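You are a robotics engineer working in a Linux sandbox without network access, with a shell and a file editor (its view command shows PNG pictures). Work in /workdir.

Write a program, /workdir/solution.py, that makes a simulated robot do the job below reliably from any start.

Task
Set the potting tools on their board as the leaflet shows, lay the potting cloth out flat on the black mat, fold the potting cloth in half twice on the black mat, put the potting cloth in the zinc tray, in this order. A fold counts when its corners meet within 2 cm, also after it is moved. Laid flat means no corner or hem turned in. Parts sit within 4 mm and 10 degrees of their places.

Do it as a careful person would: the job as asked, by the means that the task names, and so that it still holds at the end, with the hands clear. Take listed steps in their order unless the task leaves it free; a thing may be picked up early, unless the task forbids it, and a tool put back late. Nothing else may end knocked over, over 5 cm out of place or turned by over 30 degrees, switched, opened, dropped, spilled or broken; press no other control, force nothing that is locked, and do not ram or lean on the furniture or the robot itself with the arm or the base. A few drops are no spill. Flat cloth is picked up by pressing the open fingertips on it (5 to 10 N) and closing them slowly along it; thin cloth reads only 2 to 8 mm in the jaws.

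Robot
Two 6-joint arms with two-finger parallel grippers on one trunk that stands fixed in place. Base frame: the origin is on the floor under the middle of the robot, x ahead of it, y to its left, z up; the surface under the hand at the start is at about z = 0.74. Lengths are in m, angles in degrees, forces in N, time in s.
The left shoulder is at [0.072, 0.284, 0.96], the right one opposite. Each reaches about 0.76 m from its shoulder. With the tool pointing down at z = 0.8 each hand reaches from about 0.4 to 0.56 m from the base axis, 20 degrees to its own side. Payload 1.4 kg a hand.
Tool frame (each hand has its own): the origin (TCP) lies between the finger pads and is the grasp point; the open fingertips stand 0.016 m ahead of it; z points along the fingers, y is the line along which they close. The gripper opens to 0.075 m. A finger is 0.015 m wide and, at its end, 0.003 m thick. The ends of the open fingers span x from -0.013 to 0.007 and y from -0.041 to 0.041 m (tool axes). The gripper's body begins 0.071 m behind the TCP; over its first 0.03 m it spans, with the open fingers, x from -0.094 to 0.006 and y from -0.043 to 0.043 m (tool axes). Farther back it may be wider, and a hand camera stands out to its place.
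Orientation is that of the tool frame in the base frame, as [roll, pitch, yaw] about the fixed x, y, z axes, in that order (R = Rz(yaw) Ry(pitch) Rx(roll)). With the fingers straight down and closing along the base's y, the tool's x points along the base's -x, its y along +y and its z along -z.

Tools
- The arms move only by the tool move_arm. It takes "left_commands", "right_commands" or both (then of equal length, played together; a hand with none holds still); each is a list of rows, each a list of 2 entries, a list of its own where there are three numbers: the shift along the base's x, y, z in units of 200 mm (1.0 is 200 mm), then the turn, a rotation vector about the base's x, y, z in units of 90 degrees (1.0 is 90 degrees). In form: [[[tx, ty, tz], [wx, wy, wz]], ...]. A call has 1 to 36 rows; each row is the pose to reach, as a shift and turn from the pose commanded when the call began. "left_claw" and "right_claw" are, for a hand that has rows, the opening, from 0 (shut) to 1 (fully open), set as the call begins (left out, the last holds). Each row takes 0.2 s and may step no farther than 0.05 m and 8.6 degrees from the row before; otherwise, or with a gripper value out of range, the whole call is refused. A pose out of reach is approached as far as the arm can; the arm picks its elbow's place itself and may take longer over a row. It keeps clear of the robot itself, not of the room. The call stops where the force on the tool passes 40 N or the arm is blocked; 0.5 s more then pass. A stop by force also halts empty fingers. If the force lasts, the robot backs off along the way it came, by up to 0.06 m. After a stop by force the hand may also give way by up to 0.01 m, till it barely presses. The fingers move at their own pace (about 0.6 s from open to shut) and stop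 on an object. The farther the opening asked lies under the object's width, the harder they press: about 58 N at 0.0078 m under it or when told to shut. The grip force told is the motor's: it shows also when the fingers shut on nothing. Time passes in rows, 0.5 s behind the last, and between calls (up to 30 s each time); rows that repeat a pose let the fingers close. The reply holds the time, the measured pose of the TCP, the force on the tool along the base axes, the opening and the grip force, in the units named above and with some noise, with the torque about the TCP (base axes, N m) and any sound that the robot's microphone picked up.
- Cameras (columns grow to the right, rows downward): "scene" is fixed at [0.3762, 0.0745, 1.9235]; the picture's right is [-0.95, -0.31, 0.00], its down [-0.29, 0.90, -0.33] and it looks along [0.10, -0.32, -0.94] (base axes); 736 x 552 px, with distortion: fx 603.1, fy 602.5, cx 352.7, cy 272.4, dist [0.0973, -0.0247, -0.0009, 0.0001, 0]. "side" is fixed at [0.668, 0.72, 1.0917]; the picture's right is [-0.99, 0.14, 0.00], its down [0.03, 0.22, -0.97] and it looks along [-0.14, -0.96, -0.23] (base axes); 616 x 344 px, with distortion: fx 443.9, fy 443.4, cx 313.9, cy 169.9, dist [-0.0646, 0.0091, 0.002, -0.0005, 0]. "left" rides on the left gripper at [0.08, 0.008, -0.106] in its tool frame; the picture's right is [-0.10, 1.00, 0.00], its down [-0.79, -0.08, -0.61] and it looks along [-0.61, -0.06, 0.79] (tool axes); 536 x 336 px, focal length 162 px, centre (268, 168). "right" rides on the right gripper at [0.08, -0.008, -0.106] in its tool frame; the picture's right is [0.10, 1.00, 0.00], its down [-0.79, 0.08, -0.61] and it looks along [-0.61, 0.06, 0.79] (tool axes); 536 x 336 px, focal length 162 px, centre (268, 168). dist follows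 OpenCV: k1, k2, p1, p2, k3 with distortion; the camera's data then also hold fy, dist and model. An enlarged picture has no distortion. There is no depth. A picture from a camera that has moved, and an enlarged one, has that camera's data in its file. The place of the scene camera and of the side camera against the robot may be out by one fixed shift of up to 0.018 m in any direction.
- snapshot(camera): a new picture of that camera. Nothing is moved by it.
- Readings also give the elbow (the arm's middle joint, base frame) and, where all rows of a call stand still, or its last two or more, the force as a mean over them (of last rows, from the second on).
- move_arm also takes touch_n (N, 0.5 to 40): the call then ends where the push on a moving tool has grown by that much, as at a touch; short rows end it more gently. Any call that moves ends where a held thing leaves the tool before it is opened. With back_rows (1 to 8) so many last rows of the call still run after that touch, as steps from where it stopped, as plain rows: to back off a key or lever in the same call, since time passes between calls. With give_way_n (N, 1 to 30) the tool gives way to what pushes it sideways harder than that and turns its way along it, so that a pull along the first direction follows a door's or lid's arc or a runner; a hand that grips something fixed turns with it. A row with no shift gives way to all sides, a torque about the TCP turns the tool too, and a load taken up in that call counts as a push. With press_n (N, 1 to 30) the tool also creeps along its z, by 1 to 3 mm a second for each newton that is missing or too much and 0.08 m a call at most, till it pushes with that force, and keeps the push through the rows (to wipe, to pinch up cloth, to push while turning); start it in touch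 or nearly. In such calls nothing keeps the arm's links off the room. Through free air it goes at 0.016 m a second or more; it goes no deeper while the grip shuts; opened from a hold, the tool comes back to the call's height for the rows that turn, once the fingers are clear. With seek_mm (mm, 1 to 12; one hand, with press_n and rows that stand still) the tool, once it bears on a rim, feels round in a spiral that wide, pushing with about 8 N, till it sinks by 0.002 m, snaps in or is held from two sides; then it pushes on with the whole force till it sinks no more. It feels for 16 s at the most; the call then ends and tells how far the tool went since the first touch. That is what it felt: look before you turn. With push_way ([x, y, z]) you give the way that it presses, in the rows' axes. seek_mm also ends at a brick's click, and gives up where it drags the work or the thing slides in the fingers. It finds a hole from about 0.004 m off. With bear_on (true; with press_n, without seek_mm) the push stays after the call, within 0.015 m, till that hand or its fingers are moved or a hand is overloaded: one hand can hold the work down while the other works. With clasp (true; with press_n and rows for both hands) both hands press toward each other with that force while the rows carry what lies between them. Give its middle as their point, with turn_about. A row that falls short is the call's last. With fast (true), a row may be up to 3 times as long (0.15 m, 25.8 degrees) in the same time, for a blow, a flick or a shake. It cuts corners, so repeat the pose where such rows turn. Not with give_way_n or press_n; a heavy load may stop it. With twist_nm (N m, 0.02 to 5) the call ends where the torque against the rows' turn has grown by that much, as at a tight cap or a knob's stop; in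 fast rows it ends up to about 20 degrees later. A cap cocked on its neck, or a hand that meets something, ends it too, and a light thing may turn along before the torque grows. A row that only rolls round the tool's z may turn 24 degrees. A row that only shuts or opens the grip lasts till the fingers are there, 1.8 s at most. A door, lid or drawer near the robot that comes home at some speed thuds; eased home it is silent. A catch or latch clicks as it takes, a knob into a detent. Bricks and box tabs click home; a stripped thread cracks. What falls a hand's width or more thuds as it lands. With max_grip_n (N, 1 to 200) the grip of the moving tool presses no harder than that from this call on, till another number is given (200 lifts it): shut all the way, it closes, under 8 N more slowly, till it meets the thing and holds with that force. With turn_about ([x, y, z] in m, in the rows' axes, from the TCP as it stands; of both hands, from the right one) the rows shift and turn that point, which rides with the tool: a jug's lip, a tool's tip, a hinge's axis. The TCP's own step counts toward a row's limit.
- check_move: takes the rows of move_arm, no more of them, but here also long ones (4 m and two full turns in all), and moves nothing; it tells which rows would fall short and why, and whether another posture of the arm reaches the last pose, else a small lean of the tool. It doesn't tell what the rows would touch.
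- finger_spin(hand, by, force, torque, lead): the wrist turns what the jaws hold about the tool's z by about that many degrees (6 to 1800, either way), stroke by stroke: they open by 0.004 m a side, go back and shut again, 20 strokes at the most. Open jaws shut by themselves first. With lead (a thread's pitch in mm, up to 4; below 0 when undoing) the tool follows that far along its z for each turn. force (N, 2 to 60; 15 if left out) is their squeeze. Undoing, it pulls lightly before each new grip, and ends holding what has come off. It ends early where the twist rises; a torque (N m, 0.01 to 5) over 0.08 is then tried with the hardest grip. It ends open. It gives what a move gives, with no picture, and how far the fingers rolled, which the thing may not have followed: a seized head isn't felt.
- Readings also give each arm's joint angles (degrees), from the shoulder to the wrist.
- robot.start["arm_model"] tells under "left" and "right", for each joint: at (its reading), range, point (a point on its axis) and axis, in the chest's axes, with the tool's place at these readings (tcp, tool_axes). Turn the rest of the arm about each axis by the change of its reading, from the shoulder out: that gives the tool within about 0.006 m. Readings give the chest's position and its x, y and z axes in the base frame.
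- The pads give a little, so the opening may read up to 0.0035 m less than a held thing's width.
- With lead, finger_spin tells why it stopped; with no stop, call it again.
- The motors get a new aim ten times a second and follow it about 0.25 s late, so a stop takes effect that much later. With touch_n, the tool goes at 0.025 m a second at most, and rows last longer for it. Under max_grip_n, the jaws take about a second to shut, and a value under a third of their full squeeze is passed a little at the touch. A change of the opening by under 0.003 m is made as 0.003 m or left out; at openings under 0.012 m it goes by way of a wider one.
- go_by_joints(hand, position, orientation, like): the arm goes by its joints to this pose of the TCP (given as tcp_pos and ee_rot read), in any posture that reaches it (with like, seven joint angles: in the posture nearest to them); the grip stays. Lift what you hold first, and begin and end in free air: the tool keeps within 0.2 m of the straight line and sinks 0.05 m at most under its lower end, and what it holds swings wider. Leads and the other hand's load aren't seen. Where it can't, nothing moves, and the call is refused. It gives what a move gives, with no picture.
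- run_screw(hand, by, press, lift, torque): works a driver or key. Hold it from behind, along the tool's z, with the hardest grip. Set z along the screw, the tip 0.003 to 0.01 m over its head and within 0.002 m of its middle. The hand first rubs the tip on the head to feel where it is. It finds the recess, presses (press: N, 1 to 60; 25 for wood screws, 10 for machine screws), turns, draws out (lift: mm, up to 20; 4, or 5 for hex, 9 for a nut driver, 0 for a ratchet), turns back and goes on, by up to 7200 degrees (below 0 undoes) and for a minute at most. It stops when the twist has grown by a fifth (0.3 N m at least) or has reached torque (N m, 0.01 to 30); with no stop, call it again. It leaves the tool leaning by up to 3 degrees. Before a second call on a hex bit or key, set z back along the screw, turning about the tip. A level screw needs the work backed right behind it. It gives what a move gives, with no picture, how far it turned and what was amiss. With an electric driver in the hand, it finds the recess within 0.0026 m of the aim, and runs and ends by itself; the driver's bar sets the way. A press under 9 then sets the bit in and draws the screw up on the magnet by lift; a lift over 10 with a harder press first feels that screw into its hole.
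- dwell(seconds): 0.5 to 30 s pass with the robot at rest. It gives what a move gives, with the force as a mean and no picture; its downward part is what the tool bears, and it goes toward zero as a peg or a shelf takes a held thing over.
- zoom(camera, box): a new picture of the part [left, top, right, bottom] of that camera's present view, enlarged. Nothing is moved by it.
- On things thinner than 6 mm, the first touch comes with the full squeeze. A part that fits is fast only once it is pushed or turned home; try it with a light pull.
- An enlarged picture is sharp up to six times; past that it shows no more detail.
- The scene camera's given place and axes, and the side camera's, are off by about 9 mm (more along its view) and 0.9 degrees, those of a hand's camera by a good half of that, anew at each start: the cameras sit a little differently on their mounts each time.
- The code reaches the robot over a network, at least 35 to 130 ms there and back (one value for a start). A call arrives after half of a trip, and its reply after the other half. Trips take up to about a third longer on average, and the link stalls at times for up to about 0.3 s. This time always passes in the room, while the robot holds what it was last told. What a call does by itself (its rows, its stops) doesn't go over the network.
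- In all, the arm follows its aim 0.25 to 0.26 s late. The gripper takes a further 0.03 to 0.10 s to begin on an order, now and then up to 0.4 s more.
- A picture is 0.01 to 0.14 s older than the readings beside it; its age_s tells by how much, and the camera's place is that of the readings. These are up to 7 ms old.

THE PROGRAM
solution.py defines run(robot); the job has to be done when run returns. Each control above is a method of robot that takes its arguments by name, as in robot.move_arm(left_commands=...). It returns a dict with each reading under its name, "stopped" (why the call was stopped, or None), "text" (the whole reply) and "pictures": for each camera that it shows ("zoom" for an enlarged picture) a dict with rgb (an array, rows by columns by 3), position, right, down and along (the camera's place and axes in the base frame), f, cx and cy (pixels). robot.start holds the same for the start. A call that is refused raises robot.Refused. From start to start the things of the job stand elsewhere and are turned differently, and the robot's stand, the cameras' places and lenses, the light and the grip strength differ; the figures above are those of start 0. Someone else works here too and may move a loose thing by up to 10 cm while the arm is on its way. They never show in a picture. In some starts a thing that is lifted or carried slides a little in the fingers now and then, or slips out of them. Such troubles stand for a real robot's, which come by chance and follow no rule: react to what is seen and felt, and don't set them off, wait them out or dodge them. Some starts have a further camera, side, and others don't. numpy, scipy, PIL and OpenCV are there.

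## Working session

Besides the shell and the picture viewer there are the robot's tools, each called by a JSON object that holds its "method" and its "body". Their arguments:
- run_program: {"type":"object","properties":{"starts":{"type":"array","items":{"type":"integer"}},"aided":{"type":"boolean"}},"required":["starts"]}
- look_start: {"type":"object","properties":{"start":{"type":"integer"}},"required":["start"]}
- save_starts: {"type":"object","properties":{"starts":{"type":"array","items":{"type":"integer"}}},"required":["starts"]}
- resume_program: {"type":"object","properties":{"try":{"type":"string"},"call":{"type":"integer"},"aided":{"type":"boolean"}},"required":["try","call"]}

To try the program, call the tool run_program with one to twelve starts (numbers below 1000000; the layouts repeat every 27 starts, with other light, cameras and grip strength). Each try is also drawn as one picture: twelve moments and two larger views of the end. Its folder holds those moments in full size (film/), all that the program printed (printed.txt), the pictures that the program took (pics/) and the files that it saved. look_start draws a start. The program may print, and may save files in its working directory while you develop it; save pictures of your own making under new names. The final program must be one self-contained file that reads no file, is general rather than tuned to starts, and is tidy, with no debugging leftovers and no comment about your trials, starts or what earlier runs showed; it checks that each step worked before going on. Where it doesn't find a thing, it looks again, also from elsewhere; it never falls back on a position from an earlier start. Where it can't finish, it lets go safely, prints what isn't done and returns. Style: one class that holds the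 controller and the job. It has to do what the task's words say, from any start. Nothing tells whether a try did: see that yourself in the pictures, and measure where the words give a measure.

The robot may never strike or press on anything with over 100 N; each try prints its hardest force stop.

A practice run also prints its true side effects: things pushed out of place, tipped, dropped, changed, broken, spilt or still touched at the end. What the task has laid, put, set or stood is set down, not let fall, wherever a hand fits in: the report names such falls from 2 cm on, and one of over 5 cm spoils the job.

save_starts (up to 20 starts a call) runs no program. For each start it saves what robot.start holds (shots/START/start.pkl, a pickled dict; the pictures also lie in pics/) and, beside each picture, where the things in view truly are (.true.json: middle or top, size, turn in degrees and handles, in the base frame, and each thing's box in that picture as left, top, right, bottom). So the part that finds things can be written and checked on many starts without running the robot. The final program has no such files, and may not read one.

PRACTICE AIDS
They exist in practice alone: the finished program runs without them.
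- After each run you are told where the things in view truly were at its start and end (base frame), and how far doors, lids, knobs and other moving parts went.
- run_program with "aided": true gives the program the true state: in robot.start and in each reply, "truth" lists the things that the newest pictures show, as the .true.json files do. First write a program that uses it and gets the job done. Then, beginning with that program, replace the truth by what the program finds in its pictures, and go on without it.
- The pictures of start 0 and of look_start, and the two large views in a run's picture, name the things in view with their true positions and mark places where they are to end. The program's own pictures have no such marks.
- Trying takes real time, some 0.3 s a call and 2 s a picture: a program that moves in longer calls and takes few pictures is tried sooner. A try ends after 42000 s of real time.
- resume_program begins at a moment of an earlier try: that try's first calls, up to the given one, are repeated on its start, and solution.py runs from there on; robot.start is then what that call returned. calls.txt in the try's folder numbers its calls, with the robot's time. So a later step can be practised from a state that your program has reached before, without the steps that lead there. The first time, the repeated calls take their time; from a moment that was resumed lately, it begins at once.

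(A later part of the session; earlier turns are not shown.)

```bash
cd /workdir && cat src/m_room.py src/q_fold.py
```

```text
    # ------------------------------------------------------------ making room on the mat

    def intrusion(self, T, half):
        """How far the board or the tray, at this pose, reaches onto the mat from its side."""
        P = apply(inverse(self.table_frame()) @ T, box_outline((0, 0), half, 0.005)[0])
        return MAT_HALF[1] - (np.sign(P[:, 1].mean()) * P[np.abs(P[:, 0]) < MAT_HALF[0] - 0.01, 1]).min(initial=1)

    def off_table(self, T, half):
        """How far the board or the tray, at this pose, is from standing safely on the table, in sight and clear of the leaflet."""
        x, y, _ = apply(inverse(self.table_frame()), T[:3, 3])
        outline, scene = apply(T, box_outline((0, 0), half, 0.02)[0]), moved_camera(self.scene, self.scene_pose)
        leaflet = distance_to(self.furniture()["leaflet"][0], outline).min()
        return max(0.0, -0.15 - x, abs(y) - 0.6, 0.01 - leaflet) + 0.1 * max(0.85 - in_view(scene, project(scene, outline)).mean(), 0)

    def haul(self, hand, start, by):
        """Moves the tool on against a load, with the motors leading by as much as the joints trail; tells whether it got there."""
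        lead, count = np.zeros(6), math.ceil(norm(by) / 0.012)
        for s in np.minimum(np.arange(1, count + 4) / count, 1):
            goal = shifted(start, s * np.asarray(by))
            q = self.angles_for(hand, goal)[0]
            stopped, miss = self.play({hand: [q + lead]}), norm(pose_change(self.where(hand), goal)[0])
            if stopped or miss > 0.04 or (s == 1 and miss < 0.003):
                break
            lead += 0.7 * (q - self.motor_angles(hand) - self.errors[hand][6:12] * self.sense[hand])
        log('   haul', hand, np.round(np.asarray(by) * 1e3), 'miss %.1f' % (miss * 1e3), np.degrees(lead).round(1), self.reading[hand + '_ft_force'])  # DEV
        return miss < 0.006

    def plan_shove(self, by, aside=0.0):
        """How shut fingers push the board by a shift, along a line through its middle or a little aside of that."""
        way, best = unit(by), NS(cost=math.inf, by=by)
        local = way @ self.board[:3, :2]
        k = np.argmax(np.abs(local) / BOARD_HALF)
        normal, depth = self.board[:3, k] * np.sign(local[k]), BOARD_HALF[k] / abs(local[k])
        if abs(local[k]) < 0.88 or abs(aside - depth * local[1 - k]) > BOARD_HALF[1 - k] - 0.025:
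            return best
        point, balls = lift_to(self.board[:3, 3] - depth * way + aside * self.board[:3, 1 - k], MAT_Z + 0.006), hand_balls(0.0)
        for hand in HANDS:
            T = tip_poses(turn(heading(point - SHOULDER[hand]) * UP) @ STANCES, point)
            T = T[T[:, 2, 2] < -0.55]
            centres = placed(T, balls[:, :3]) - point
            ahead = np.where(centres[..., 2] + point[2] < BOARD_Z + 0.4 * balls[:, 3], centres @ normal + balls[:, 3], -1)
            contact = centres[np.arange(len(T)), ahead.argmax(1)] + balls[ahead.argmax(1), 3:] * normal
            T[:, :2, 3] -= (contact + SHOVE_RUN * way)[:, :2]
            slack, room = self.pose_quality(hand, np.concatenate([T, pose(p=0.06 * UP) @ T, pose(p=SHOVE_RUN * way) @ T]), 0.0,
                                            ("table", "board", "heap", OTHER[hand]))
            slack = np.minimum(slack.reshape(3, -1).min(0), self.angles_for(hand, pose(p=by + 0.02 * way) @ T)[1])
            room = room.reshape(3, -1).min(0)
            cost = (1 + T[:, 2, 2] + 40 * ahead.max(1) + 4 * np.maximum(0.25 - slack, 0) + 60 * np.maximum(0.03 - room, 0)
                    + 3 * (1 - abs(local[k])) + 60 * abs(aside) + 50 * ((slack < 0.04) | (room < 0.012)))
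            if cost.min() < best.cost:
                best = NS(cost=float(cost.min()), hand=hand, pose=T[cost.argmin()], by=by)
        return best

    def shove(self, plan):
        hand = plan.hand
        self.travel(hand, shifted(plan.pose, 0.07 * UP), 0.0, still=3)
        fit = self.fit_board(self.picture("scene"), self.board, [1e-5, 1e-5, 0.03, 0.01, 0.01, 1e-5], (6, 3, 2))
        log('   shove', hand, np.round(plan.by * 1e3), 'cost %.1f' % plan.cost, 'lean %.0f' % np.degrees(np.arccos(-plan.pose[2, 2])), 'share %.2f' % fit.share, fit.good)  # DEV
        if fit.share > 0.5 and not self.follow({hand: [plan.pose]}, 0.015):
            self.haul(hand, plan.pose, plan.by + SHOVE_RUN * unit(plan.by))
            self.regain_aim(hand)
        back = shifted(self.where(hand), -0.012 * unit(plan.by))
        self.follow({hand: [back, shifted(back, 0.07 * UP)]}, 0.02, still=0)
        self.park()
        self.track_furniture(self.picture("scene"), ours=True)

    def plan_board_return(self):
        """The easiest push that brings the board back to about where it stood."""
        back = self.strayed("board")
        ends = [0.028 * np.r_[direction(heading(back) + a), 0] for a in np.radians(np.arange(105, 256, 25))]
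        for asides in ((0.0,), (0.0, 0.025, -0.025)):
            plan = min((self.plan_shove(back + end, aside) for end in ends for aside in asides), key=lambda p: p.cost + 5 * norm(p.by))
            if plan.cost < 2:
                break
        return plan

    def plan_board_aside(self):
        """The best push of the empty board off the mat: a short one, or one that can be undone when it is full."""
        board, poses, options = self.board, self.poses, []

        def unfit(T):
            seats = np.array([(T @ item.seat)[:3, 3] for item in KIT])
            reach = np.linalg.norm((seats - SHOULDER["left"])[:, :2], axis=1) - [0.62 if item.upright else 0.65 for item in KIT]
            cramped = 0.08 - distance_to(solid(pose(p=PLATFORM[0]), PLATFORM[1] + UP), seats).min()
            return 30 * max(self.intrusion(T, BOARD_HALF) - 0.015, 0) + 100 * self.off_table(T, BOARD_HALF) + 60 * max(*reach, cramped, 0)

        for a, length in itertools.product(np.radians(np.arange(-60, 61, 7.5)), np.arange(0.018, 0.16, 0.0075)):
            by = length * np.r_[direction(heading(self.table_frame()[:, 1]) + a), 0]
            far = norm((shifted(board, by) - self.homes["board"])[:2, 3]) > STRAY
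            if not far or self.intrusion(shifted(board, by), BOARD_HALF) > 0.008:
                options.append((unfit(shifted(board, by)) + 4 * length + 0.3 * far, far, by))
        for _, far, by in sorted((o for o in options if o[0] < unfit(board) - 0.2), key=lambda o: o[0]):
            plan = self.plan_shove(by)
            if plan.cost < 50 and far:
                self.board = shifted(board, by + 0.01 * unit(by))
                self.poses = {item.name: self.board @ item.seat for item in KIT}
                plan.cost += 50 * (self.plan_board_return().cost > 1.9)
                self.board, self.poses = board, poses
            if plan.cost < 50:
                return plan
        return None

    def clear_board(self):
        for _ in range(3):
            plan = self.plan_board_aside()
            if plan is None:
                break
            self.shove(plan)

    def drag_tray(self, by):
        """Takes the tray by the rim that faces the mat, lifts that over the mat's edge and draws the tray by a shift."""
        options = []
        for hand, (k, sign), aside in itertools.product(HANDS, itertools.product((0, 1), (1, -1)), (0, 0.03, -0.03, 0.07, -0.07)):
            normal = sign * self.tray[:3, k]
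            if normal @ self.table_frame()[:3, 1] > 0.45:
                point = self.tray[:3, 3] + normal * (TRAY_HALF[k] - 0.002) + aside * self.tray[:3, 1 - k]
                T, cost = self.pinch_options(hand, point, heading(normal), RIM_GAP, 0.0, [pose(p=by)], TRAY_Z + 0.003)
                options.append((cost.min() + 12 * abs(aside) + 6 * (1 - abs(normal @ unit(by))), hand, T[cost.argmin()]))
        cost, hand, T = min(options, key=lambda o: o[0])
        log('   drag tray', hand, np.round(by * 1e3), 'cost %.1f' % cost)  # DEV
        if cost < 50:
            self.travel(hand, shifted(T, 0.06 * UP), RIM_GAP, still=3)
            if norm((find_tray(self.picture("scene"), self.tray)[0] - self.tray)[:2, 3]) < 0.02 and not self.follow({hand: [T]}, 0.012):
                self.settle(hand, T, 0.002, 2)
                self.work_jaws([hand], 0, 2, max_grip_n=45)
                log('   rim', self.gap(hand), np.round((self.where(hand) - T)[:3, 3] * 1e3, 1))  # DEV
                if 0.001 < self.gap(hand) < 0.008:
                    start = self.where(hand)
                    self.haul(hand, start, 0.008 * UP)
                    self.haul(hand, shifted(start, 0.008 * UP), by)
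                    self.follow({hand: [shifted(self.where(hand), -0.008 * UP)]}, 0.005, free=False)
            self.let_go([hand], RIM_GAP)
        self.park()
        self.track_furniture(self.picture("scene"), ours=True)

    def clear_tray(self):
        """Draws the empty tray away until the cloth has room between it and the board."""
        F = self.table_frame()
        for _ in range(3):
            wanted = min(-0.015, 0.02 - self.intrusion(self.board, BOARD_HALF) - 0.03)
            if self.intrusion(self.tray, TRAY_HALF) < wanted + 0.025:
                break
            shifts = [length * sign * self.tray[:3, k] for k, sign in itertools.product((0, 1), (1, -1)) for length in np.arange(0.02, 0.2, 0.01)
                      if sign * self.tray[:3, k] @ F[:3, 1] < -0.45]
            self.drag_tray(min(shifts, key=lambda by: 5 * max(self.intrusion(shifted(self.tray, by), TRAY_HALF) - wanted, 0)
                               + norm(by) + 20 * self.off_table(shifted(self.tray, by), TRAY_HALF)))

    def strayed(self, name):
        return (self.homes[name] - getattr(self, name))[:3, 3] * [1, 1, 0]

    def return_furniture(self):
        """Puts tray and board back where they stood; tells whether both are there."""
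        for _ in range(4):
            if norm(self.strayed("tray")) > STRAY - 0.012:
                self.drag_tray(self.strayed("tray"))
        for _ in range(5):
            plan = norm(self.strayed("board")) > STRAY + 0.004 and self.plan_board_return()
            if plan and plan.cost < 50:
                self.shove(plan)
        return max(norm(self.strayed(name)) for name in self.homes) < 0.05

    # ------------------------------------------------------------ folding

    def footprint_costs(self, ground, middles, u, half):
        """How unfit the mat is for a rectangle of cloth at these middles, with its first half size along u."""
        shape = box_grid((0, 0), half, 0.02)[:, :2] @ np.array([u, across(u)])
        return map_value(ground, ground.cost, np.asarray(middles)[..., None, :] + shape).mean(-1)

    def crease_grips(self, view, corners, sides):
        """The ways for two hands to pinch a crease that runs from the middle of one of these sides to the opposite one."""
        halves, grips = (corners + np.roll(corners, -1, 0)) / 2, []
        for k in sides:
            u = unit(halves[k] - halves[k - 2])
            left, right = inset_point(view, halves[k], -u, HEM_INSET), inset_point(view, halves[k - 2], u, HEM_INSET)
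            poses, cost = self.pinch_pair({"left": left, "right": right}, heading(across(u)), FOLD_GAP)
            grips.append(NS(u=u, middle=(left + right) / 2, reach=norm(left - right) / 2, poses=poses, cost=cost))
        return [grip for grip in grips if grip.cost < 50]

    def fold_places(self, grips, sequel):
        """Where cloth that hangs from its crease may be laid, best first; sequel(way) rates the way that the crease comes to face."""
        ground, middles, places = self.ground_costs(), box_grid(self.mat[:2, 3], (0.14, 0.14), 0.014)[:, :2], []
        for grip, side in itertools.product(grips, (1, -1)):
            way = side * across(grip.u)
            cost = (grip.cost + sequel(way) + 8 * self.footprint_costs(ground, middles, grip.u, (grip.reach + HEM_INSET + 0.01, HALF_SIDE / 2 + 0.015))
                    + 0.1 * map_value(ground, ground.cost, middles - way * (HALF_SIDE / 2 + FOLD_DRAG)) + np.linalg.norm(middles - grip.middle, axis=1))
            for h in HANDS:
                end = middles + SIDE[h] * grip.u * grip.reach + way * (HALF_SIDE / 2 - RIDGE)
                last, first = (np.linalg.norm(p - SHOULDER[h][:2], axis=1) for p in (end, end - way * (HALF_SIDE + FOLD_DRAG)))
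                cost = cost + (8 * np.maximum(last - 0.5, 0) + 8 * np.maximum(first - 0.6, 0) + 8 * np.maximum(0.26 - np.minimum(last, first), 0)
                               + 15 * np.maximum(0.06 - map_value(ground, ground.room, end), 0))
            places += [NS(cost=float(cost[k]), grip=grip, way=way, middle=middles[k]) for k in np.argsort(cost)[[0, 8, 30, 80]]]
        return sorted(places, key=lambda place: place.cost)

    def plan_folds(self, grips, tilt, sequel):
        """Ways to lift the cloth by its crease and lay it down, the fingers at last tilted toward it; best first."""
        found = []
        for place in self.fold_places(grips, sequel):
            grip = place.grip
            lay = self.lay_route(place.middle + place.way * (HALF_SIDE / 2 - RIDGE), place.way, HALF_SIDE, FOLD_DRAG)
            route = np.array([lift_to(grip.middle, lay[0][2]), *lay[:-1], lay[-1] + 0.005 * tilt * UP])
            tilts = [np.eye(3)] * (len(route) - 2) + [turn(tilt * lift_to(across(place.way), 0.0))] * 2
            place.plans, effort = self.plan_routes(grip.poses, {h: route + lift_to(SIDE[h] * grip.reach * grip.u, 0.0) for h in HANDS},
                                                   {h: [R @ grip.poses[h][:3, :3] for R in tilts] for h in HANDS}, creased=True)
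            place.parts = (grip.cost, place.cost, effort)  # DEV
            place.cost += 0.2 * effort
            found += [place] if effort < 50 else []
            if len(found) == 6:
                break
        return sorted(found, key=lambda place: place.cost)

    def to_tray(self):
        return unit(self.tray[:2, 3] - self.mat[:2, 3])

    def first_folds(self, view):
        return self.plan_folds(self.crease_grips(view, squareness(view).corners, range(4)), FOLD_TILT, lambda way: -0.2 * way @ self.to_tray())

    def second_folds(self, view, strip):
        return self.plan_folds(self.crease_grips(view, strip.corners, (0, 2)), 0.0, lambda way: -0.3 * unit(way + strip.facing) @ self.to_tray())

    def strip_places(self, strip):
        """The strip's present place and the best place on the mat for its second fold, each with its cost."""
        ground, middles = self.ground_costs(), np.vstack([strip.middle, box_grid(self.mat[:2, 3], (0.14, 0.14), 0.014)[:, :2]])
        reach, places = np.max([np.linalg.norm(middles - SHOULDER[h][:2], axis=1) for h in HANDS], 0), []
        for swing in np.radians(np.roll(np.arange(-120, 121, 10), -12)):
            facing = direction(heading(strip.facing) + swing)
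            cost = (6 * self.footprint_costs(ground, middles, facing, (HALF_SIDE / 2 + 0.01, HALF_SIDE + 0.01)) + 0.25 * abs(swing)
                    + 2 * np.linalg.norm(middles - strip.middle, axis=1) - 0.3 * facing @ self.to_tray() + 5 * np.maximum(reach - 0.46, 0))
            for k in [0] * (not places) + list(np.argsort(cost)[[0, 5, 15]]):
                span = (HALF_SIDE / 2 - HEM_INSET - 0.004 * bool(places)) * facing
                grip = min(self.pinch_pair({"left": middles[k] + s * span, "right": middles[k] - s * span}, heading(across(facing)), FOLD_GAP)[1] for s in (1, -1))
                places.append(NS(cost=cost[k] + grip, middle=middles[k], swing=swing, grip=grip))
        return places[0], min(places[1:], key=lambda place: place.cost)

    def steer_strip(self, strip, place):
        """Draws the strip by the corner, and in the way, that bring it nearest to a place."""
        ground, options, length = self.ground_costs(), [], across(strip.facing)
        for corner, angle, run in itertools.product(strip.corners, np.radians(range(0, 101, 20)), (0.025, 0.05, 0.09, 0.13)):
            out, aside = (u * np.sign(u @ (corner - strip.middle)) for u in (length, strip.facing))
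            point, by = corner - 0.028 * (out + aside), run * (math.cos(angle) * out + math.sin(angle) * aside)
            corners, swing = towed(strip.corners, point, by)
            lying = self.footprint_costs(ground, corners.mean(0), direction(heading(length) + swing), (HALF_SIDE, HALF_SIDE / 2))
            cramped = max(0.03 - map_value(ground, ground.room, point + by), 0) + 0.01 * map_value(ground, ground.cost, np.array([point, point + by])).sum()
            options.append((0.3 * abs(place.swing - swing) + norm(place.middle - corners.mean(0)) + 0.15 * lying + 3 * cramped + 0.1 * run, point, by, swing))
        return any(self.draw_cloth(*option[1:]) for option in sorted(options, key=lambda o: o[0])[:25])

    def arrange_strip(self, closed):
        """Turns and straightens the strip until both hands can take it across its middle; gives the view and the strip, or None."""
        for attempt in range(14):
            view = self.cloth_in_sight()
            strip = view and oblong(view, closed)
            if not strip or not 0.4 < view.share < 0.56:
                return None
            closed, short, (here, best) = strip.facing, CLOTH_SIDE - strip.sides[[0, 2]], self.strip_places(strip)
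            flaw = max(*short, *strip.ragged[[0, 2]], 0.7 * strip.skew)
            dev_strip(self, view, strip, flaw, here, best)  # DEV
            if flaw < 0.035 and (here.grip > best.grip + 1.2 or here.cost > best.cost + 0.5 + 0.15 * attempt):
                self.steer_strip(strip, best)
            elif flaw > 0.008 + 0.0004 * attempt:
                k = 2 * int(short.argmax())
                ends = sorted(((k, k + 1), (k + 1, k)), key=lambda e: (strip.corners[e[0]] - strip.corners[e[1]]) @ (strip.middle - best.middle))
                any(self.draw_cloth(strip.corners[i] + 0.04 * unit(strip.middle - strip.corners[i]) + 0.01 * unit(strip.corners[3 - i] - strip.corners[i]),
                                    (0.015 + flaw) * unit(strip.corners[i] - strip.corners[other])) for i, other in ends)
            else:
                return view, strip
        return None

    def fold(self, view, places):
        """Pinches the crease with both hands, lifts the cloth and lays it at the first passable place; gives that place, or None."""
        for place in places:
            poses = place.grip.poses
            for hand, T in poses.items():
                if norm(self.where(hand) - shifted(T, 0.06 * UP)) > 0.1:
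                    self.travel(hand, shifted(T, 0.06 * UP), FOLD_GAP, still=2)
            if self.passable({h: [T, *place.plans[h]] for h, T in poses.items()}):
                break
        else:
            return None
        dev_place(self, place)  # DEV
        shifts = {h: self.cloth_shift(h, view, apply(T, FINGERTIP)[:2]) for h, T in poses.items()}
        if any(shift is None for shift in shifts.values()):
            return None
        held = self.pinch({h: shifted(T, lift_to(shifts[h], 0.0)) for h, T in poses.items()}, FOLD_GAP, 0.012, 0.003)
        dev_ridge(self, view, place, shifts)  # DEV
        if not held:
            self.let_go(HANDS, FOLD_GAP)
            return None
        self.follow(place.plans, 0.03, free=False)
        dev_laid(self)  # DEV
        self.release_crease(HANDS)
        return place

    def release_crease(self, hands):
        """Opens a little and draws the fingers back off the crease."""
        if max(self.tip(h)[2] for h in hands) > MAT_Z + 0.03:
            return self.put_down()
        self.work_jaws(hands, 0.016)
        back = {h: shifted(self.where(h), 0.004 * UP - 0.035 * self.where(h)[:3, 2]) for h in hands}
        return self.follow({h: [T, shifted(T, 0.05 * UP)] for h, T in back.items()}, 0.02, still=0)

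    # ------------------------------------------------------------ taking the folded cloth to the tray

    def plan_tow(self, point, along, by, height):
        """How one hand takes the folded cloth by its crease at a point and tows it, low, over the rim into the tray."""
        route = [lift_to(point + 0.04 * unit(by), MAT_Z + height), lift_to(point + by - 0.03 * unit(by), MAT_Z + height), lift_to(point + by, TRAY_Z + 0.009)]
        best = NS(cost=math.inf)
        for hand in HANDS:
            poses, costs = self.pinch_options(hand, point, along, TOW_GAP, 0.0, height=MAT_Z + 0.007)
            for half in np.split(np.arange(len(poses)), 2):
                k = half[costs[half].argmin()]
                if costs[k] < min(best.cost, 50):
                    plans, cost = self.plan_routes({hand: poses[k]}, {hand: route}, creased=True)
                    if cost < 50 and costs[k] + 0.2 * cost < best.cost:
                        best = NS(cost=costs[k] + 0.2 * cost, hand=hand, pose=poses[k], plans=plans)
        return best

    def tow(self, packet, closed, height=0.035, aside=0.03):
        """Tows the folded cloth, whose first crease about faces a direction, into the tray; tells whether it was held."""
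        k = int((packet.corners[1] - packet.corners[0]) @ closed > 0)
        apex, along, back = packet.corners[k], packet.corners[1 - k] - packet.corners[k], packet.corners[3 - k] - packet.corners[k]
        point = apex + unit(back) * max(norm(back) - HALF_SIDE + RIDGE - 0.008, 0.003) + aside * unit(along)
        by = self.tray[:2, 3] - packet.middle
        plan = self.plan_tow(point, heading(across(along)), by + 0.015 * unit(by), height)
        log('   tow', plan.cost, plan.cost < 50 and plan.hand, 'size', packet.sides)  # DEV
        if plan.cost >= 50:
            return False
        hand = plan.hand
        self.travel(hand, shifted(plan.pose, 0.07 * UP), TOW_GAP, still=2)
        self.follow({hand: [shifted(plan.pose, 0.035 * UP)]}, 0.02)
        self.settle(hand, shifted(plan.pose, 0.035 * UP), 0.002, 2)
        self.follow({hand: [plan.pose]}, 0.012)
        self.settle(hand, plan.pose, 0.002, 2)
        self.work_jaws([hand], 0, 2, max_grip_n=25)
        log('   tow grip', self.gap(hand))  # DEV
        if not self.holds_cloth(hand):
            self.let_go([hand], TOW_GAP)
            return False
        dev_follow(self, plan.plans)  # DEV
        self.release_crease([hand])
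        return True

    def settle_in_tray(self):
        """Slides the folded cloth off the tray's rim, square into its middle; gives the view of it once it lies inside, or None."""
        for attempt in range(4):
            self.park()
            self.track_furniture(self.picture("scene"))
            view = self.look_at_cloth("scene", self.tray[:2, 3], 0.3)
            if view is None:
                break
            margin = (TRAY_HALF - np.abs(apply(inverse(self.tray), lift_to(view.outline, TRAY_Z))[:, :2])).min()
            dev_tray(self, view, margin)  # DEV
            if margin > 0.012 - 0.002 * attempt:
                return view
            packet = oblong(view, self.tray[:2, 0])
            if attempt == 3 or norm(packet.middle - self.tray[:2, 3]) > 0.11:
                break
            swing = 0.8 * wrap(heading(self.tray[:, 0]) - heading(packet.facing))
            self.draw_cloth(packet.middle, self.tray[:2, 3] - packet.middle, swing, 0.06, TRAY_Z + 0.002)
        return None
```

```bash
cd /workdir && cat exp/devhead.py exp/plib.py exp/p1.py exp/ilib.py exp/clib.py mk.sh
```

```text
import pickle, time, glob, os
from PIL import Image
np.set_printoptions(precision=3, suppress=True, linewidth=200)
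LOG = open('dev.txt', 'w')
def log(*a):
    print(*a, file=LOG); LOG.flush()
def slim(cam):
    return {k: v for k, v in vars(cam).items() if k not in ('image', 'tones', 'maps')}
def things(r):
    return {t['name']: t for t in r['truth']}
class Counted:
    def __init__(s, robot):
        s._r = robot; s.start = robot.start; s.Refused = robot.Refused; s.n = 0; s.real = {}; s.truth = {t['name']: t for t in robot.start.get('truth', [])}
    def __getattr__(s, k):
        f = getattr(s._r, k)
        def g(**a):
            s.n += 1
            t0 = time.time(); r = f(**a); key = k + ('P' if 'press_n' in a else ''); s.real[key] = s.real.get(key, 0) + time.time() - t0
            if r.get('truth'): s.truth.update({t['name']: t for t in r['truth']})
            if r.get('stopped'): log('   [stop]', s.n, r['stopped'][:70])
            if k!='check_move' and 'short' in r.get('text',''): i=r['text'].index('short');log('   [short]',s.n,r['text'][max(0,i-80):i+120].replace('\n',' '))
            return r
        return g
def ck_key(r): return 'ck_%.1f_%.3f_%.3f' % (r['clock'], r['left_tcp_pos'][0], r['right_tcp_pos'][1])
def checkpoint(j, name=''):
    j.reading = j.robot.dwell(seconds=0.5)
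    d = {k: v for k, v in vars(j).items() if k not in ('robot', 'reading', 'sightings')}
    d['_n'] = j.robot.n; d['_pos'] = (j.reading['clock'], j.reading['left_tcp_pos'], j.reading['right_tcp_pos'])
    pickle.dump(d, open('ck_%d.pkl' % j.robot.n, 'wb')); log('CHECKPOINT', name, 'call', j.robot.n, 'clock', j.reading['clock'])
def restore(robot):
    r = robot.start; best = None
    for f in sorted(glob.glob('/workdir/runs/*/ck_*.pkl'))[::-1][:400]:
        d = pickle.load(open(f, 'rb')); c, l, rr = d['_pos']
        e = abs(c - r['clock']) * .01 + norm(np.subtract(l, r['left_tcp_pos'])) + norm(np.subtract(rr, r['right_tcp_pos']))
        if best is None or e < best[0]: best = (e, d, f)
        if e < 3e-4: break
    log('restored', best[2], best[0])
    j = PottingJob.__new__(PottingJob); vars(j).update(best[1]); j.robot = Counted(robot); j.robot.n = j._n; j.reading = r
    j.aim_lost=dict.fromkeys(HANDS,True);vars(j).setdefault('decoys',[])
    if j.band['left'].ndim==1: j.band={h:np.tile(FRICTION_BAND,(2,1)) for h in HANDS}
    return j
def ortho_view(cam, T, half, res):
    xs = np.arange(-half, half, res) + res / 2
    X, Y = np.meshgrid(xs, xs[::-1]); return sample(cam.rgb, project(cam, apply(T, np.stack([X, Y, 0 * X], -1))))
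def box_round(cam, P, margin=8):
    u = project(cam, P); lo = u.min(0) - margin; hi = u.max(0) + margin; h, w = cam.rgb.shape[:2]
    return [max(0, lo[0]), max(0, lo[1]), min(w, hi[0]), min(h, hi[1])]
FRAMES = []
def frame(im, label=''):
    im = np.ascontiguousarray(im); cv2.putText(im, str(label), (4, 16), 0, .55, (255, 255, 0), 1)
    Image.fromarray(im).save('f_%03d.png' % len(FRAMES)); FRAMES.append(label)
import traceback
VIEWS=[]
def tcloth(j): return j.robot.truth.get('potting cloth') if hasattr(j.robot,'truth') else None
def keepv(j,v,tag,**more):
    k='%03d_%s'%(len(VIEWS),tag);VIEWS.append(k)
    pickle.dump(dict(origin=v.origin,tones=v.tones.astype(np.float16),unk=np.packbits(v.unk),rgb=cv2.imencode('.png',v.rgb)[1],truth=tcloth(j),mat=j.mat,tmat=getattr(j.robot,'truth',{}).get('black mat'),scene=j.scene_pose,**more),open('v_%s.pkl'%k,'wb'));return k
def tshort(j):
    t=tcloth(j)
    if not t: return ''
    C=np.array(t['own_corners']);return 'open %.2f tshort %s z %s'%(t['lies_open'],np.round(376-np.linalg.norm(C-np.roll(C,1,0),axis=1)*1e3).astype(int).tolist(),np.round(C[:,2]*1e3-742).astype(int).tolist())
def dev_smooth(j,v,s,astray):
    log('SMOOTH',keepv(j,v,'smooth'),'share %.3f flaw %.0f astray %.0f'%(v.share,s.flaw*1e3,astray*1e3),*[np.round(x*1e3).astype(int).tolist() for x in (s.missing,s.notches,s.short,s.slack[:2])],tshort(j),'t %.0f'%j.reading['clock'])
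def dev_round(j,v,g):
    log('ROUND',keepv(j,v,'round',marks=[x.point for x in (g or {}).values()]),'share %.2f'%v.share,g and {h:'%.1f'%x.corner.own for h,x in g.items()},tshort(j),'t %.0f n %d'%(j.reading['clock'],j.robot.n))
def dev_near(j,near,view,point): keepv(j,near,'near',point=point)
def dev_hang(j): pass
def dev_laid(j):
    j.robot.snapshot(camera='left');log('   laid',pairs(j))
def pairs(j):
    t=tcloth(j)
    if not t: return ''
    C=np.array(t['own_corners']);return {'%d%d'%(a,b):np.round((C[b]-C[a])*1e3).astype(int).tolist() for a,b in itertools.combinations(range(4),2) if norm(C[a]-C[b])<.12}
def dev_follow(j,plans):
    h=list(plans)[0];P=plans[h];k=len(P)//2
    j.follow({h:P[:k]},.025,free=False);sidepic(j,'tow',j.tip(h),.16);frame(j.picture('scene',box_round(moved_camera(j.scene,j.scene_pose),box_corners(j.tip(h),.2),0)).rgb[::2,::2],'tow');dev_laid(j);j.follow({h:P[k:]},.025,free=False);dev_laid(j)
def dev_place(j,p): j.flat_truth=true_corners(j).copy();log('   fold: grip %d mid %s way %d %s'%(np.degrees(heading(p.grip.u)),p.middle,np.degrees(heading(p.way)),np.round(p.parts,1)),'tilt',[round(np.degrees(np.arcsin(abs(p.plans[h][-1][2,1])))) for h in HANDS])
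def dev_ridge(j,view,place,shifts):
    ref=keepv(j,view,'ref');C0=np.array(j.flat_truth);g=place.grip
    for h in HANDS:
        p=g.middle+SIDE[h]*g.reach*g.u;v=j.look_at_cloth(h,p,.2)
        if v: keepv(j,v,'lift',hand=h,T=j.where(h),ref=ref,point=p,way=place.way,shift=shifts[h],u=g.u)
    log('   hems moved',np.round((true_corners(j)-C0)[:,:2]@place.way*1e3))
def folded_view(j,tag,near=None):
    j.park();j.track_furniture(j.picture('scene'));v=j.look_at_cloth('scene',near);w=j.look_at_cloth('scene',v.middle,.24 if v.share>.35 else .16)
    log('FOLD',keepv(j,w,tag),'share %.3f'%w.share,pairs(j),'top',tcloth(j)['top_z'],'t %.0f n %d'%(j.reading['clock'],j.robot.n));return w
def offset(j): return j.mat[:2,3]-np.array(j.robot.truth['black mat']['top'][:2]) if 'black mat' in j.robot.truth else np.zeros(2)
def tpose(j,n):
    t=j.robot.truth.get(n);return t and (np.round(np.array(t['centre'][:2])*1e3).tolist(),t['yaw'])
def guarded(f,*a):
    try: return f(*a)
    except Exception: log('CRASH',traceback.format_exc()[-900:])
def stage_items(j):
    j.park(); j.survey(); m=j.calibrate(); log('calib %.1f'%m.max())
    j.review();log('BOARD',tpose(j,'tool board'));j.clear_board();log('BOARD',tpose(j,'tool board'),'intr %.3f'%j.intrusion(j.board,BOARD_HALF),j.strayed('board'))
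    log('TOOLS',j.set_tools(),'t %.0f'%j.reading['clock'])
    for it in KIT: log('END',it.name,dev_seat(j,it))
    log('TRAY',tpose(j,'zinc tray'));j.clear_tray();log('TRAY',tpose(j,'zinc tray'),'intr %.3f'%j.intrusion(j.tray,TRAY_HALF),j.strayed('tray'));checkpoint(j,'items');times(j)
def rot(v,a): return direction(heading(v)+a)
def stage_folds(j,v):
    for k in range(2):
        p=j.fold(v,j.first_folds(v))
        if p: break
        v,ok=j.smooth(j.cloth_in_sight())
    if not p: return
    v=folded_view(j,'fold1');j.closed=p.way;sidepic(j,'strip',np.r_[v.middle,MAT_Z],.15);checkpoint(j,'fold1');stage_turn(j,v)
def stage_turn(j,v):
    for k in range(2):
        r=j.arrange_strip(j.closed)
        if not r: return
        v,st=r;j.closed=st.facing;checkpoint(j,'turned')
        p=j.fold(v,j.second_folds(v,st))
        if p: break
    if not p: return
    v=folded_view(j,'fold2');j.way=p.way;sidepic(j,'pack',np.r_[v.middle,MAT_Z],.12);checkpoint(j,'fold2');stage_tow(j,v)
def stage_tow(j,v,**o):
    for k in range(3):
        P=oblong(v,j.way);j.way=P.facing;j.closed=across(j.way)*np.sign(across(j.way)@j.closed);sw=wrap(heading(j.tray[:2,3]-P.middle)-heading(j.closed+j.way))
        if abs(sw)<.3: break
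        for sw in np.clip(sw,-1.6,1.6)*np.array([1,.6,.3]):
            if j.draw_cloth(P.middle,np.zeros(2),sw,.06): break
        j.closed,j.way=rot(j.closed,sw),rot(j.way,sw);v=folded_view(j,'slid')
    j.tow(P,j.closed,**o);v=j.settle_in_tray();log('IN TRAY',bool(v));sidepic(j,'end',j.tray[:3,3],.15)
def dev_strip(j,v,s,flaw,here,best): log('STRIP',keepv(j,v,'strip'),'share %.3f flaw %.0f'%(v.share,flaw*1e3),*[np.round(x*1e3).astype(int).tolist() for x in (s.sides,s.ragged,s.skew)],'facing %d here %.1f/%.1f best %.1f/%.1f swing %d by %s'%(np.degrees(heading(s.facing)),here.cost,here.grip,best.cost,best.grip,np.degrees(best.swing),best.middle-s.middle),pairs(j))
def dev_tray(j,v,m): log('TRAYED',keepv(j,v,'tray'),'share %.3f margin %.0f'%(v.share,m*1e3),pairs(j),'t %.0f n %d'%(j.reading['clock'],j.robot.n))
def stage_end(j):
    log('RETURN',j.return_furniture(),tpose(j,'tool board'),tpose(j,'zinc tray'))
    j.park();j.picture('scene');log('END',[dev_seat(j,it)[5:] for it in KIT]);times(j)
def run(robot):
    j=PottingJob(Counted(robot));j.keep=0
    guarded(stage_items,j)
    v=guarded(j.lay_flat);checkpoint(j,'flat');times(j)
    if v: guarded(stage_folds,j,v)
    guarded(stage_end,j)
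NAMES={'air blower':'air blower','squeeze bottle':'squeeze bottle','twine spool':'twine spool','powder tub':'sealed powder tub','white fork':'white mini fork','purple dibber':'purple mini dibber','blue brush':'blue mini brush','yellow rake':'yellow mini rake','red spade':'red mini spade'}
def true_item(it,t):
    x=t[NAMES[it.name]];T=flat_pose(*x['centre'],math.radians(x['yaw']))
    return shifted(T,[0,0,it.rest-x['size'][2]/2]) if it.upright else flat_pose(*x['centre'][:2],x['foot_top_z'][0]+.009,math.radians(x['yaw']))@pose(p=[.039-x['size'][0]/2,0,0])
def dev_miss(j,it,P):
    t=getattr(j.robot,'truth',{})
    if P is None or NAMES[it.name] not in t: return ''
    T=true_item(it,t);return 'err %s %.0f tilt %s'%(np.round((P-T)[:3,3]*1e3).astype(int),math.degrees(wrap(heading(P[:,0])-heading(T[:,0]))),t[NAMES[it.name]].get('tilt'))
def dev_seat(j,it):
    t=getattr(j.robot,'truth',{})
    if 'tool board' not in t or NAMES[it.name] not in t: return ''
    b=t['tool board'];M=inverse(flat_pose(*b['centre'][:2],BOARD_Z,math.radians(b['yaw']))@it.seat)@true_item(it,t)
    return 'TRUE %s %.0f tilt %s'%(np.round(M[:3,3]*1e3,1),math.degrees(heading(M[:,0])),t[NAMES[it.name]].get('tilt'))
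def dev_move(m): return '%s %s cost %.1f lean %.0f h %.3f to %s'%(m.hand,'seat' if m.final else 'relay',m.cost,math.degrees(math.asin(-m.grasp[2,0])),max(T[2,3] for T in m.way),m.target[:2,3].round(2))
PICS=[]
def dev_pic(j,kind,cam,it,P):
    if not getattr(j,'keep',0): return
    d=slim(cam);d['rgb']=cv2.imencode('.png',cam.rgb)[1];d['covered']=np.packbits(cam.covered)
    pickle.dump(dict(kind=kind,cam=d,item=it.name,P=P,truth=dict(j.robot.truth),board=j.board,poses=dict(j.poses),gains=j.gains,tools={h:j.where(h) for h in HANDS}),open('p_%03d_%s.pkl'%(len(PICS),kind),'wb'));PICS.append(kind)
def draw_view(v,truth=None):
    im=np.ascontiguousarray(v.rgb[::-1]);H=im.shape[0]
    def px(p): q=(np.asarray(p)[:2]-v.origin)/PLAN_STEP;return int(q[0]),int(H-1-q[1])
    for c in v.corners:
        col=(0,255,0) if c.own>.5 else (255,128,0) if c.own>.1 else (0,128,255)
        for s in c.sides: cv2.line(im,px(c.tip),px(c.tip+.02*s),col,1)
    if truth is not None:
        for k,p in enumerate(truth): cv2.putText(im,str(k),px(p),0,.5,(0,255,255))
    for p in getattr(v,'marks',[]): cv2.circle(im,px(p),3,(255,0,255),-1)
    return im[60:-60,60:-60]
def true_corners(j): return np.array(j.robot.truth['potting cloth']['own_corners'])
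def top(j,label=''):
    if not hasattr(j,'backdrop'): j.backdrop=None
    v=j.look_at_cloth();t=j.robot.truth['potting cloth'];C=true_corners(j)
    frame(draw_view(v,C),'%s %.2f %.2f'%(label,t['lies_open'],v.share))
    log(label,'corners',np.round(C*1e3).astype(int).tolist(),t['lies_open'],t['top_z'],'t %.0f'%j.reading['clock'],'n',j.robot.n)
    return v,C
def side(j,label='',name='side',box=None):
    frame(j.picture(name,box).rgb,label)
    log(label,'corners',np.round(true_corners(j)*1e3).astype(int).tolist(),'tips',j.tip('left'),j.tip('right'),j.gap('left'),j.gap('right'))
def side_zoom(j,label,p,half=.08):
    c=camera_of(j.robot.snapshot(camera='side')['pictures']['side']);side(j,label,'side',box_round(c,box_corners(p,half),0))
def hem_pinch(j,h,tip,u,n,gap=.035,inset=.006,end=.009):
    for k in range(3):
        p=tip+u*(gap/2+end)+n*(inset+.003*k)
        T,c=j.pinch_pose(h,p,heading(u),gap,.1);ok=j.pinch(h,T,gap)
        log(h,'pinch cost %.1f'%c,'lean',round(np.degrees(np.arccos(-T[2,2]))),ok,j.gap(h),(j.pressed-apply(T,FINGERTIP))*1e3,(j.shut-apply(T,FINGERTIP))*1e3,(j.tip(h)-j.shut)*1e3)
        frame(j.picture(h,[188,90,348,190]).rgb,'lift')
        if ok: return True
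        j.work_jaws([h],gap)
def dev_hang(j):
    j.robot.snapshot(camera='left');log('   hang',np.round(true_corners(j)*1e3).astype(int).tolist(),j.tip('left'),j.tip('right'))
def dev_end(j): pass
def tray_things(j):
    T=j.robot.truth;d={}
    for n,t in T.items():
        if 'size' in t and any(k in n for k in ('bottle','blower','tub','spool')): d[n]=[solid(pose(p=t['centre']),(0,0,t['size'][2]/2),t['size'][0]/2)]
        elif 'mini' in n: d[n]=[solid(flat_pose(*t['centre'],math.radians(t['yaw'])),np.array(t['size'])/2)]
    return d
def keep_view(j,v,k):
    pickle.dump(dict(origin=v.origin,tones=v.tones.astype(np.float16),unk=v.unk,rgb=v.rgb,truth=j.robot.truth['potting cloth']),open('v_%s.pkl'%k,'wb'))
def times(j): log('real',{k:round(v) for k,v in j.robot.real.items()},'cpu %.0f'%time.process_time())
def near_view(j,p,label,half=.07):
    v=j.look_at_cloth('scene',np.asarray(p)[:2],half);frame(cv2.resize(v.rgb[::-1],None,fx=2,fy=2),label);return v
def nearest_hand(j,p,along,gap):
    o={h:j.pinch_pose(h,p[:2],along,gap) for h in HANDS};h=min(o,key=lambda h:o[h][1]+norm(p[:2]-SHOULDER[h][:2]));return h,o[h][0],o[h][1]
def misfit(j):
    C=true_corners(j);d={(a,b):round(norm(C[a]-C[b])*1e3) for a,b in itertools.combinations(range(4),2)};return {k:v for k,v in d.items() if v<90}
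def sidepic(j,label,p,half=.2):
    if 'side' in j.gains:
        c=camera_of(j.robot.snapshot(camera='side')['pictures']['side']);frame(cv2.resize(j.picture('side',box_round(c,box_corners(p,half),0)).rgb,None,fx=.8,fy=.8),label)
def crease_fold(j,pts,along,L,ends,way,gap=.035,drag=.04,swing=0):
    axes={}
    for h,p in pts.items():
        T,c=j.pinch_pose(h,p,along,gap,.05);log(h,'cost',c);j.travel(h,shifted(T,.06*UP),gap,still=0)
        ok=j.pinch(h,T,gap);axes[h]=T[:3,:3]
        if not ok: return
    j.carry({h:[np.r_[p,MAT_Z+L+.035]] for h,p in pts.items()},free=False)
    mid=np.r_[np.mean(list(pts.values()),0),MAT_Z+L/2];sidepic(j,'hang',mid);dev_hang(j)
    R=turn([0,0,swing])
    log('lay',j.carry({h:j.lay_route(ends[h],way,L,drag) for h in pts},{h:[R@axes[h]]*5 for h in pts},free=False));sidepic(j,'laid',mid);dev_hang(j)
    j.let_go(list(pts),gap);j.park();v,C=top(j,'fold');log(misfit(j));sidepic(j,'free',mid)
    return v,C
#!/bin/bash
cd /workdir; cat src/[a-y]_*.py exp/devhead.py $(for n in "$@"; do echo exp/$n.py; done) > solution.py
```

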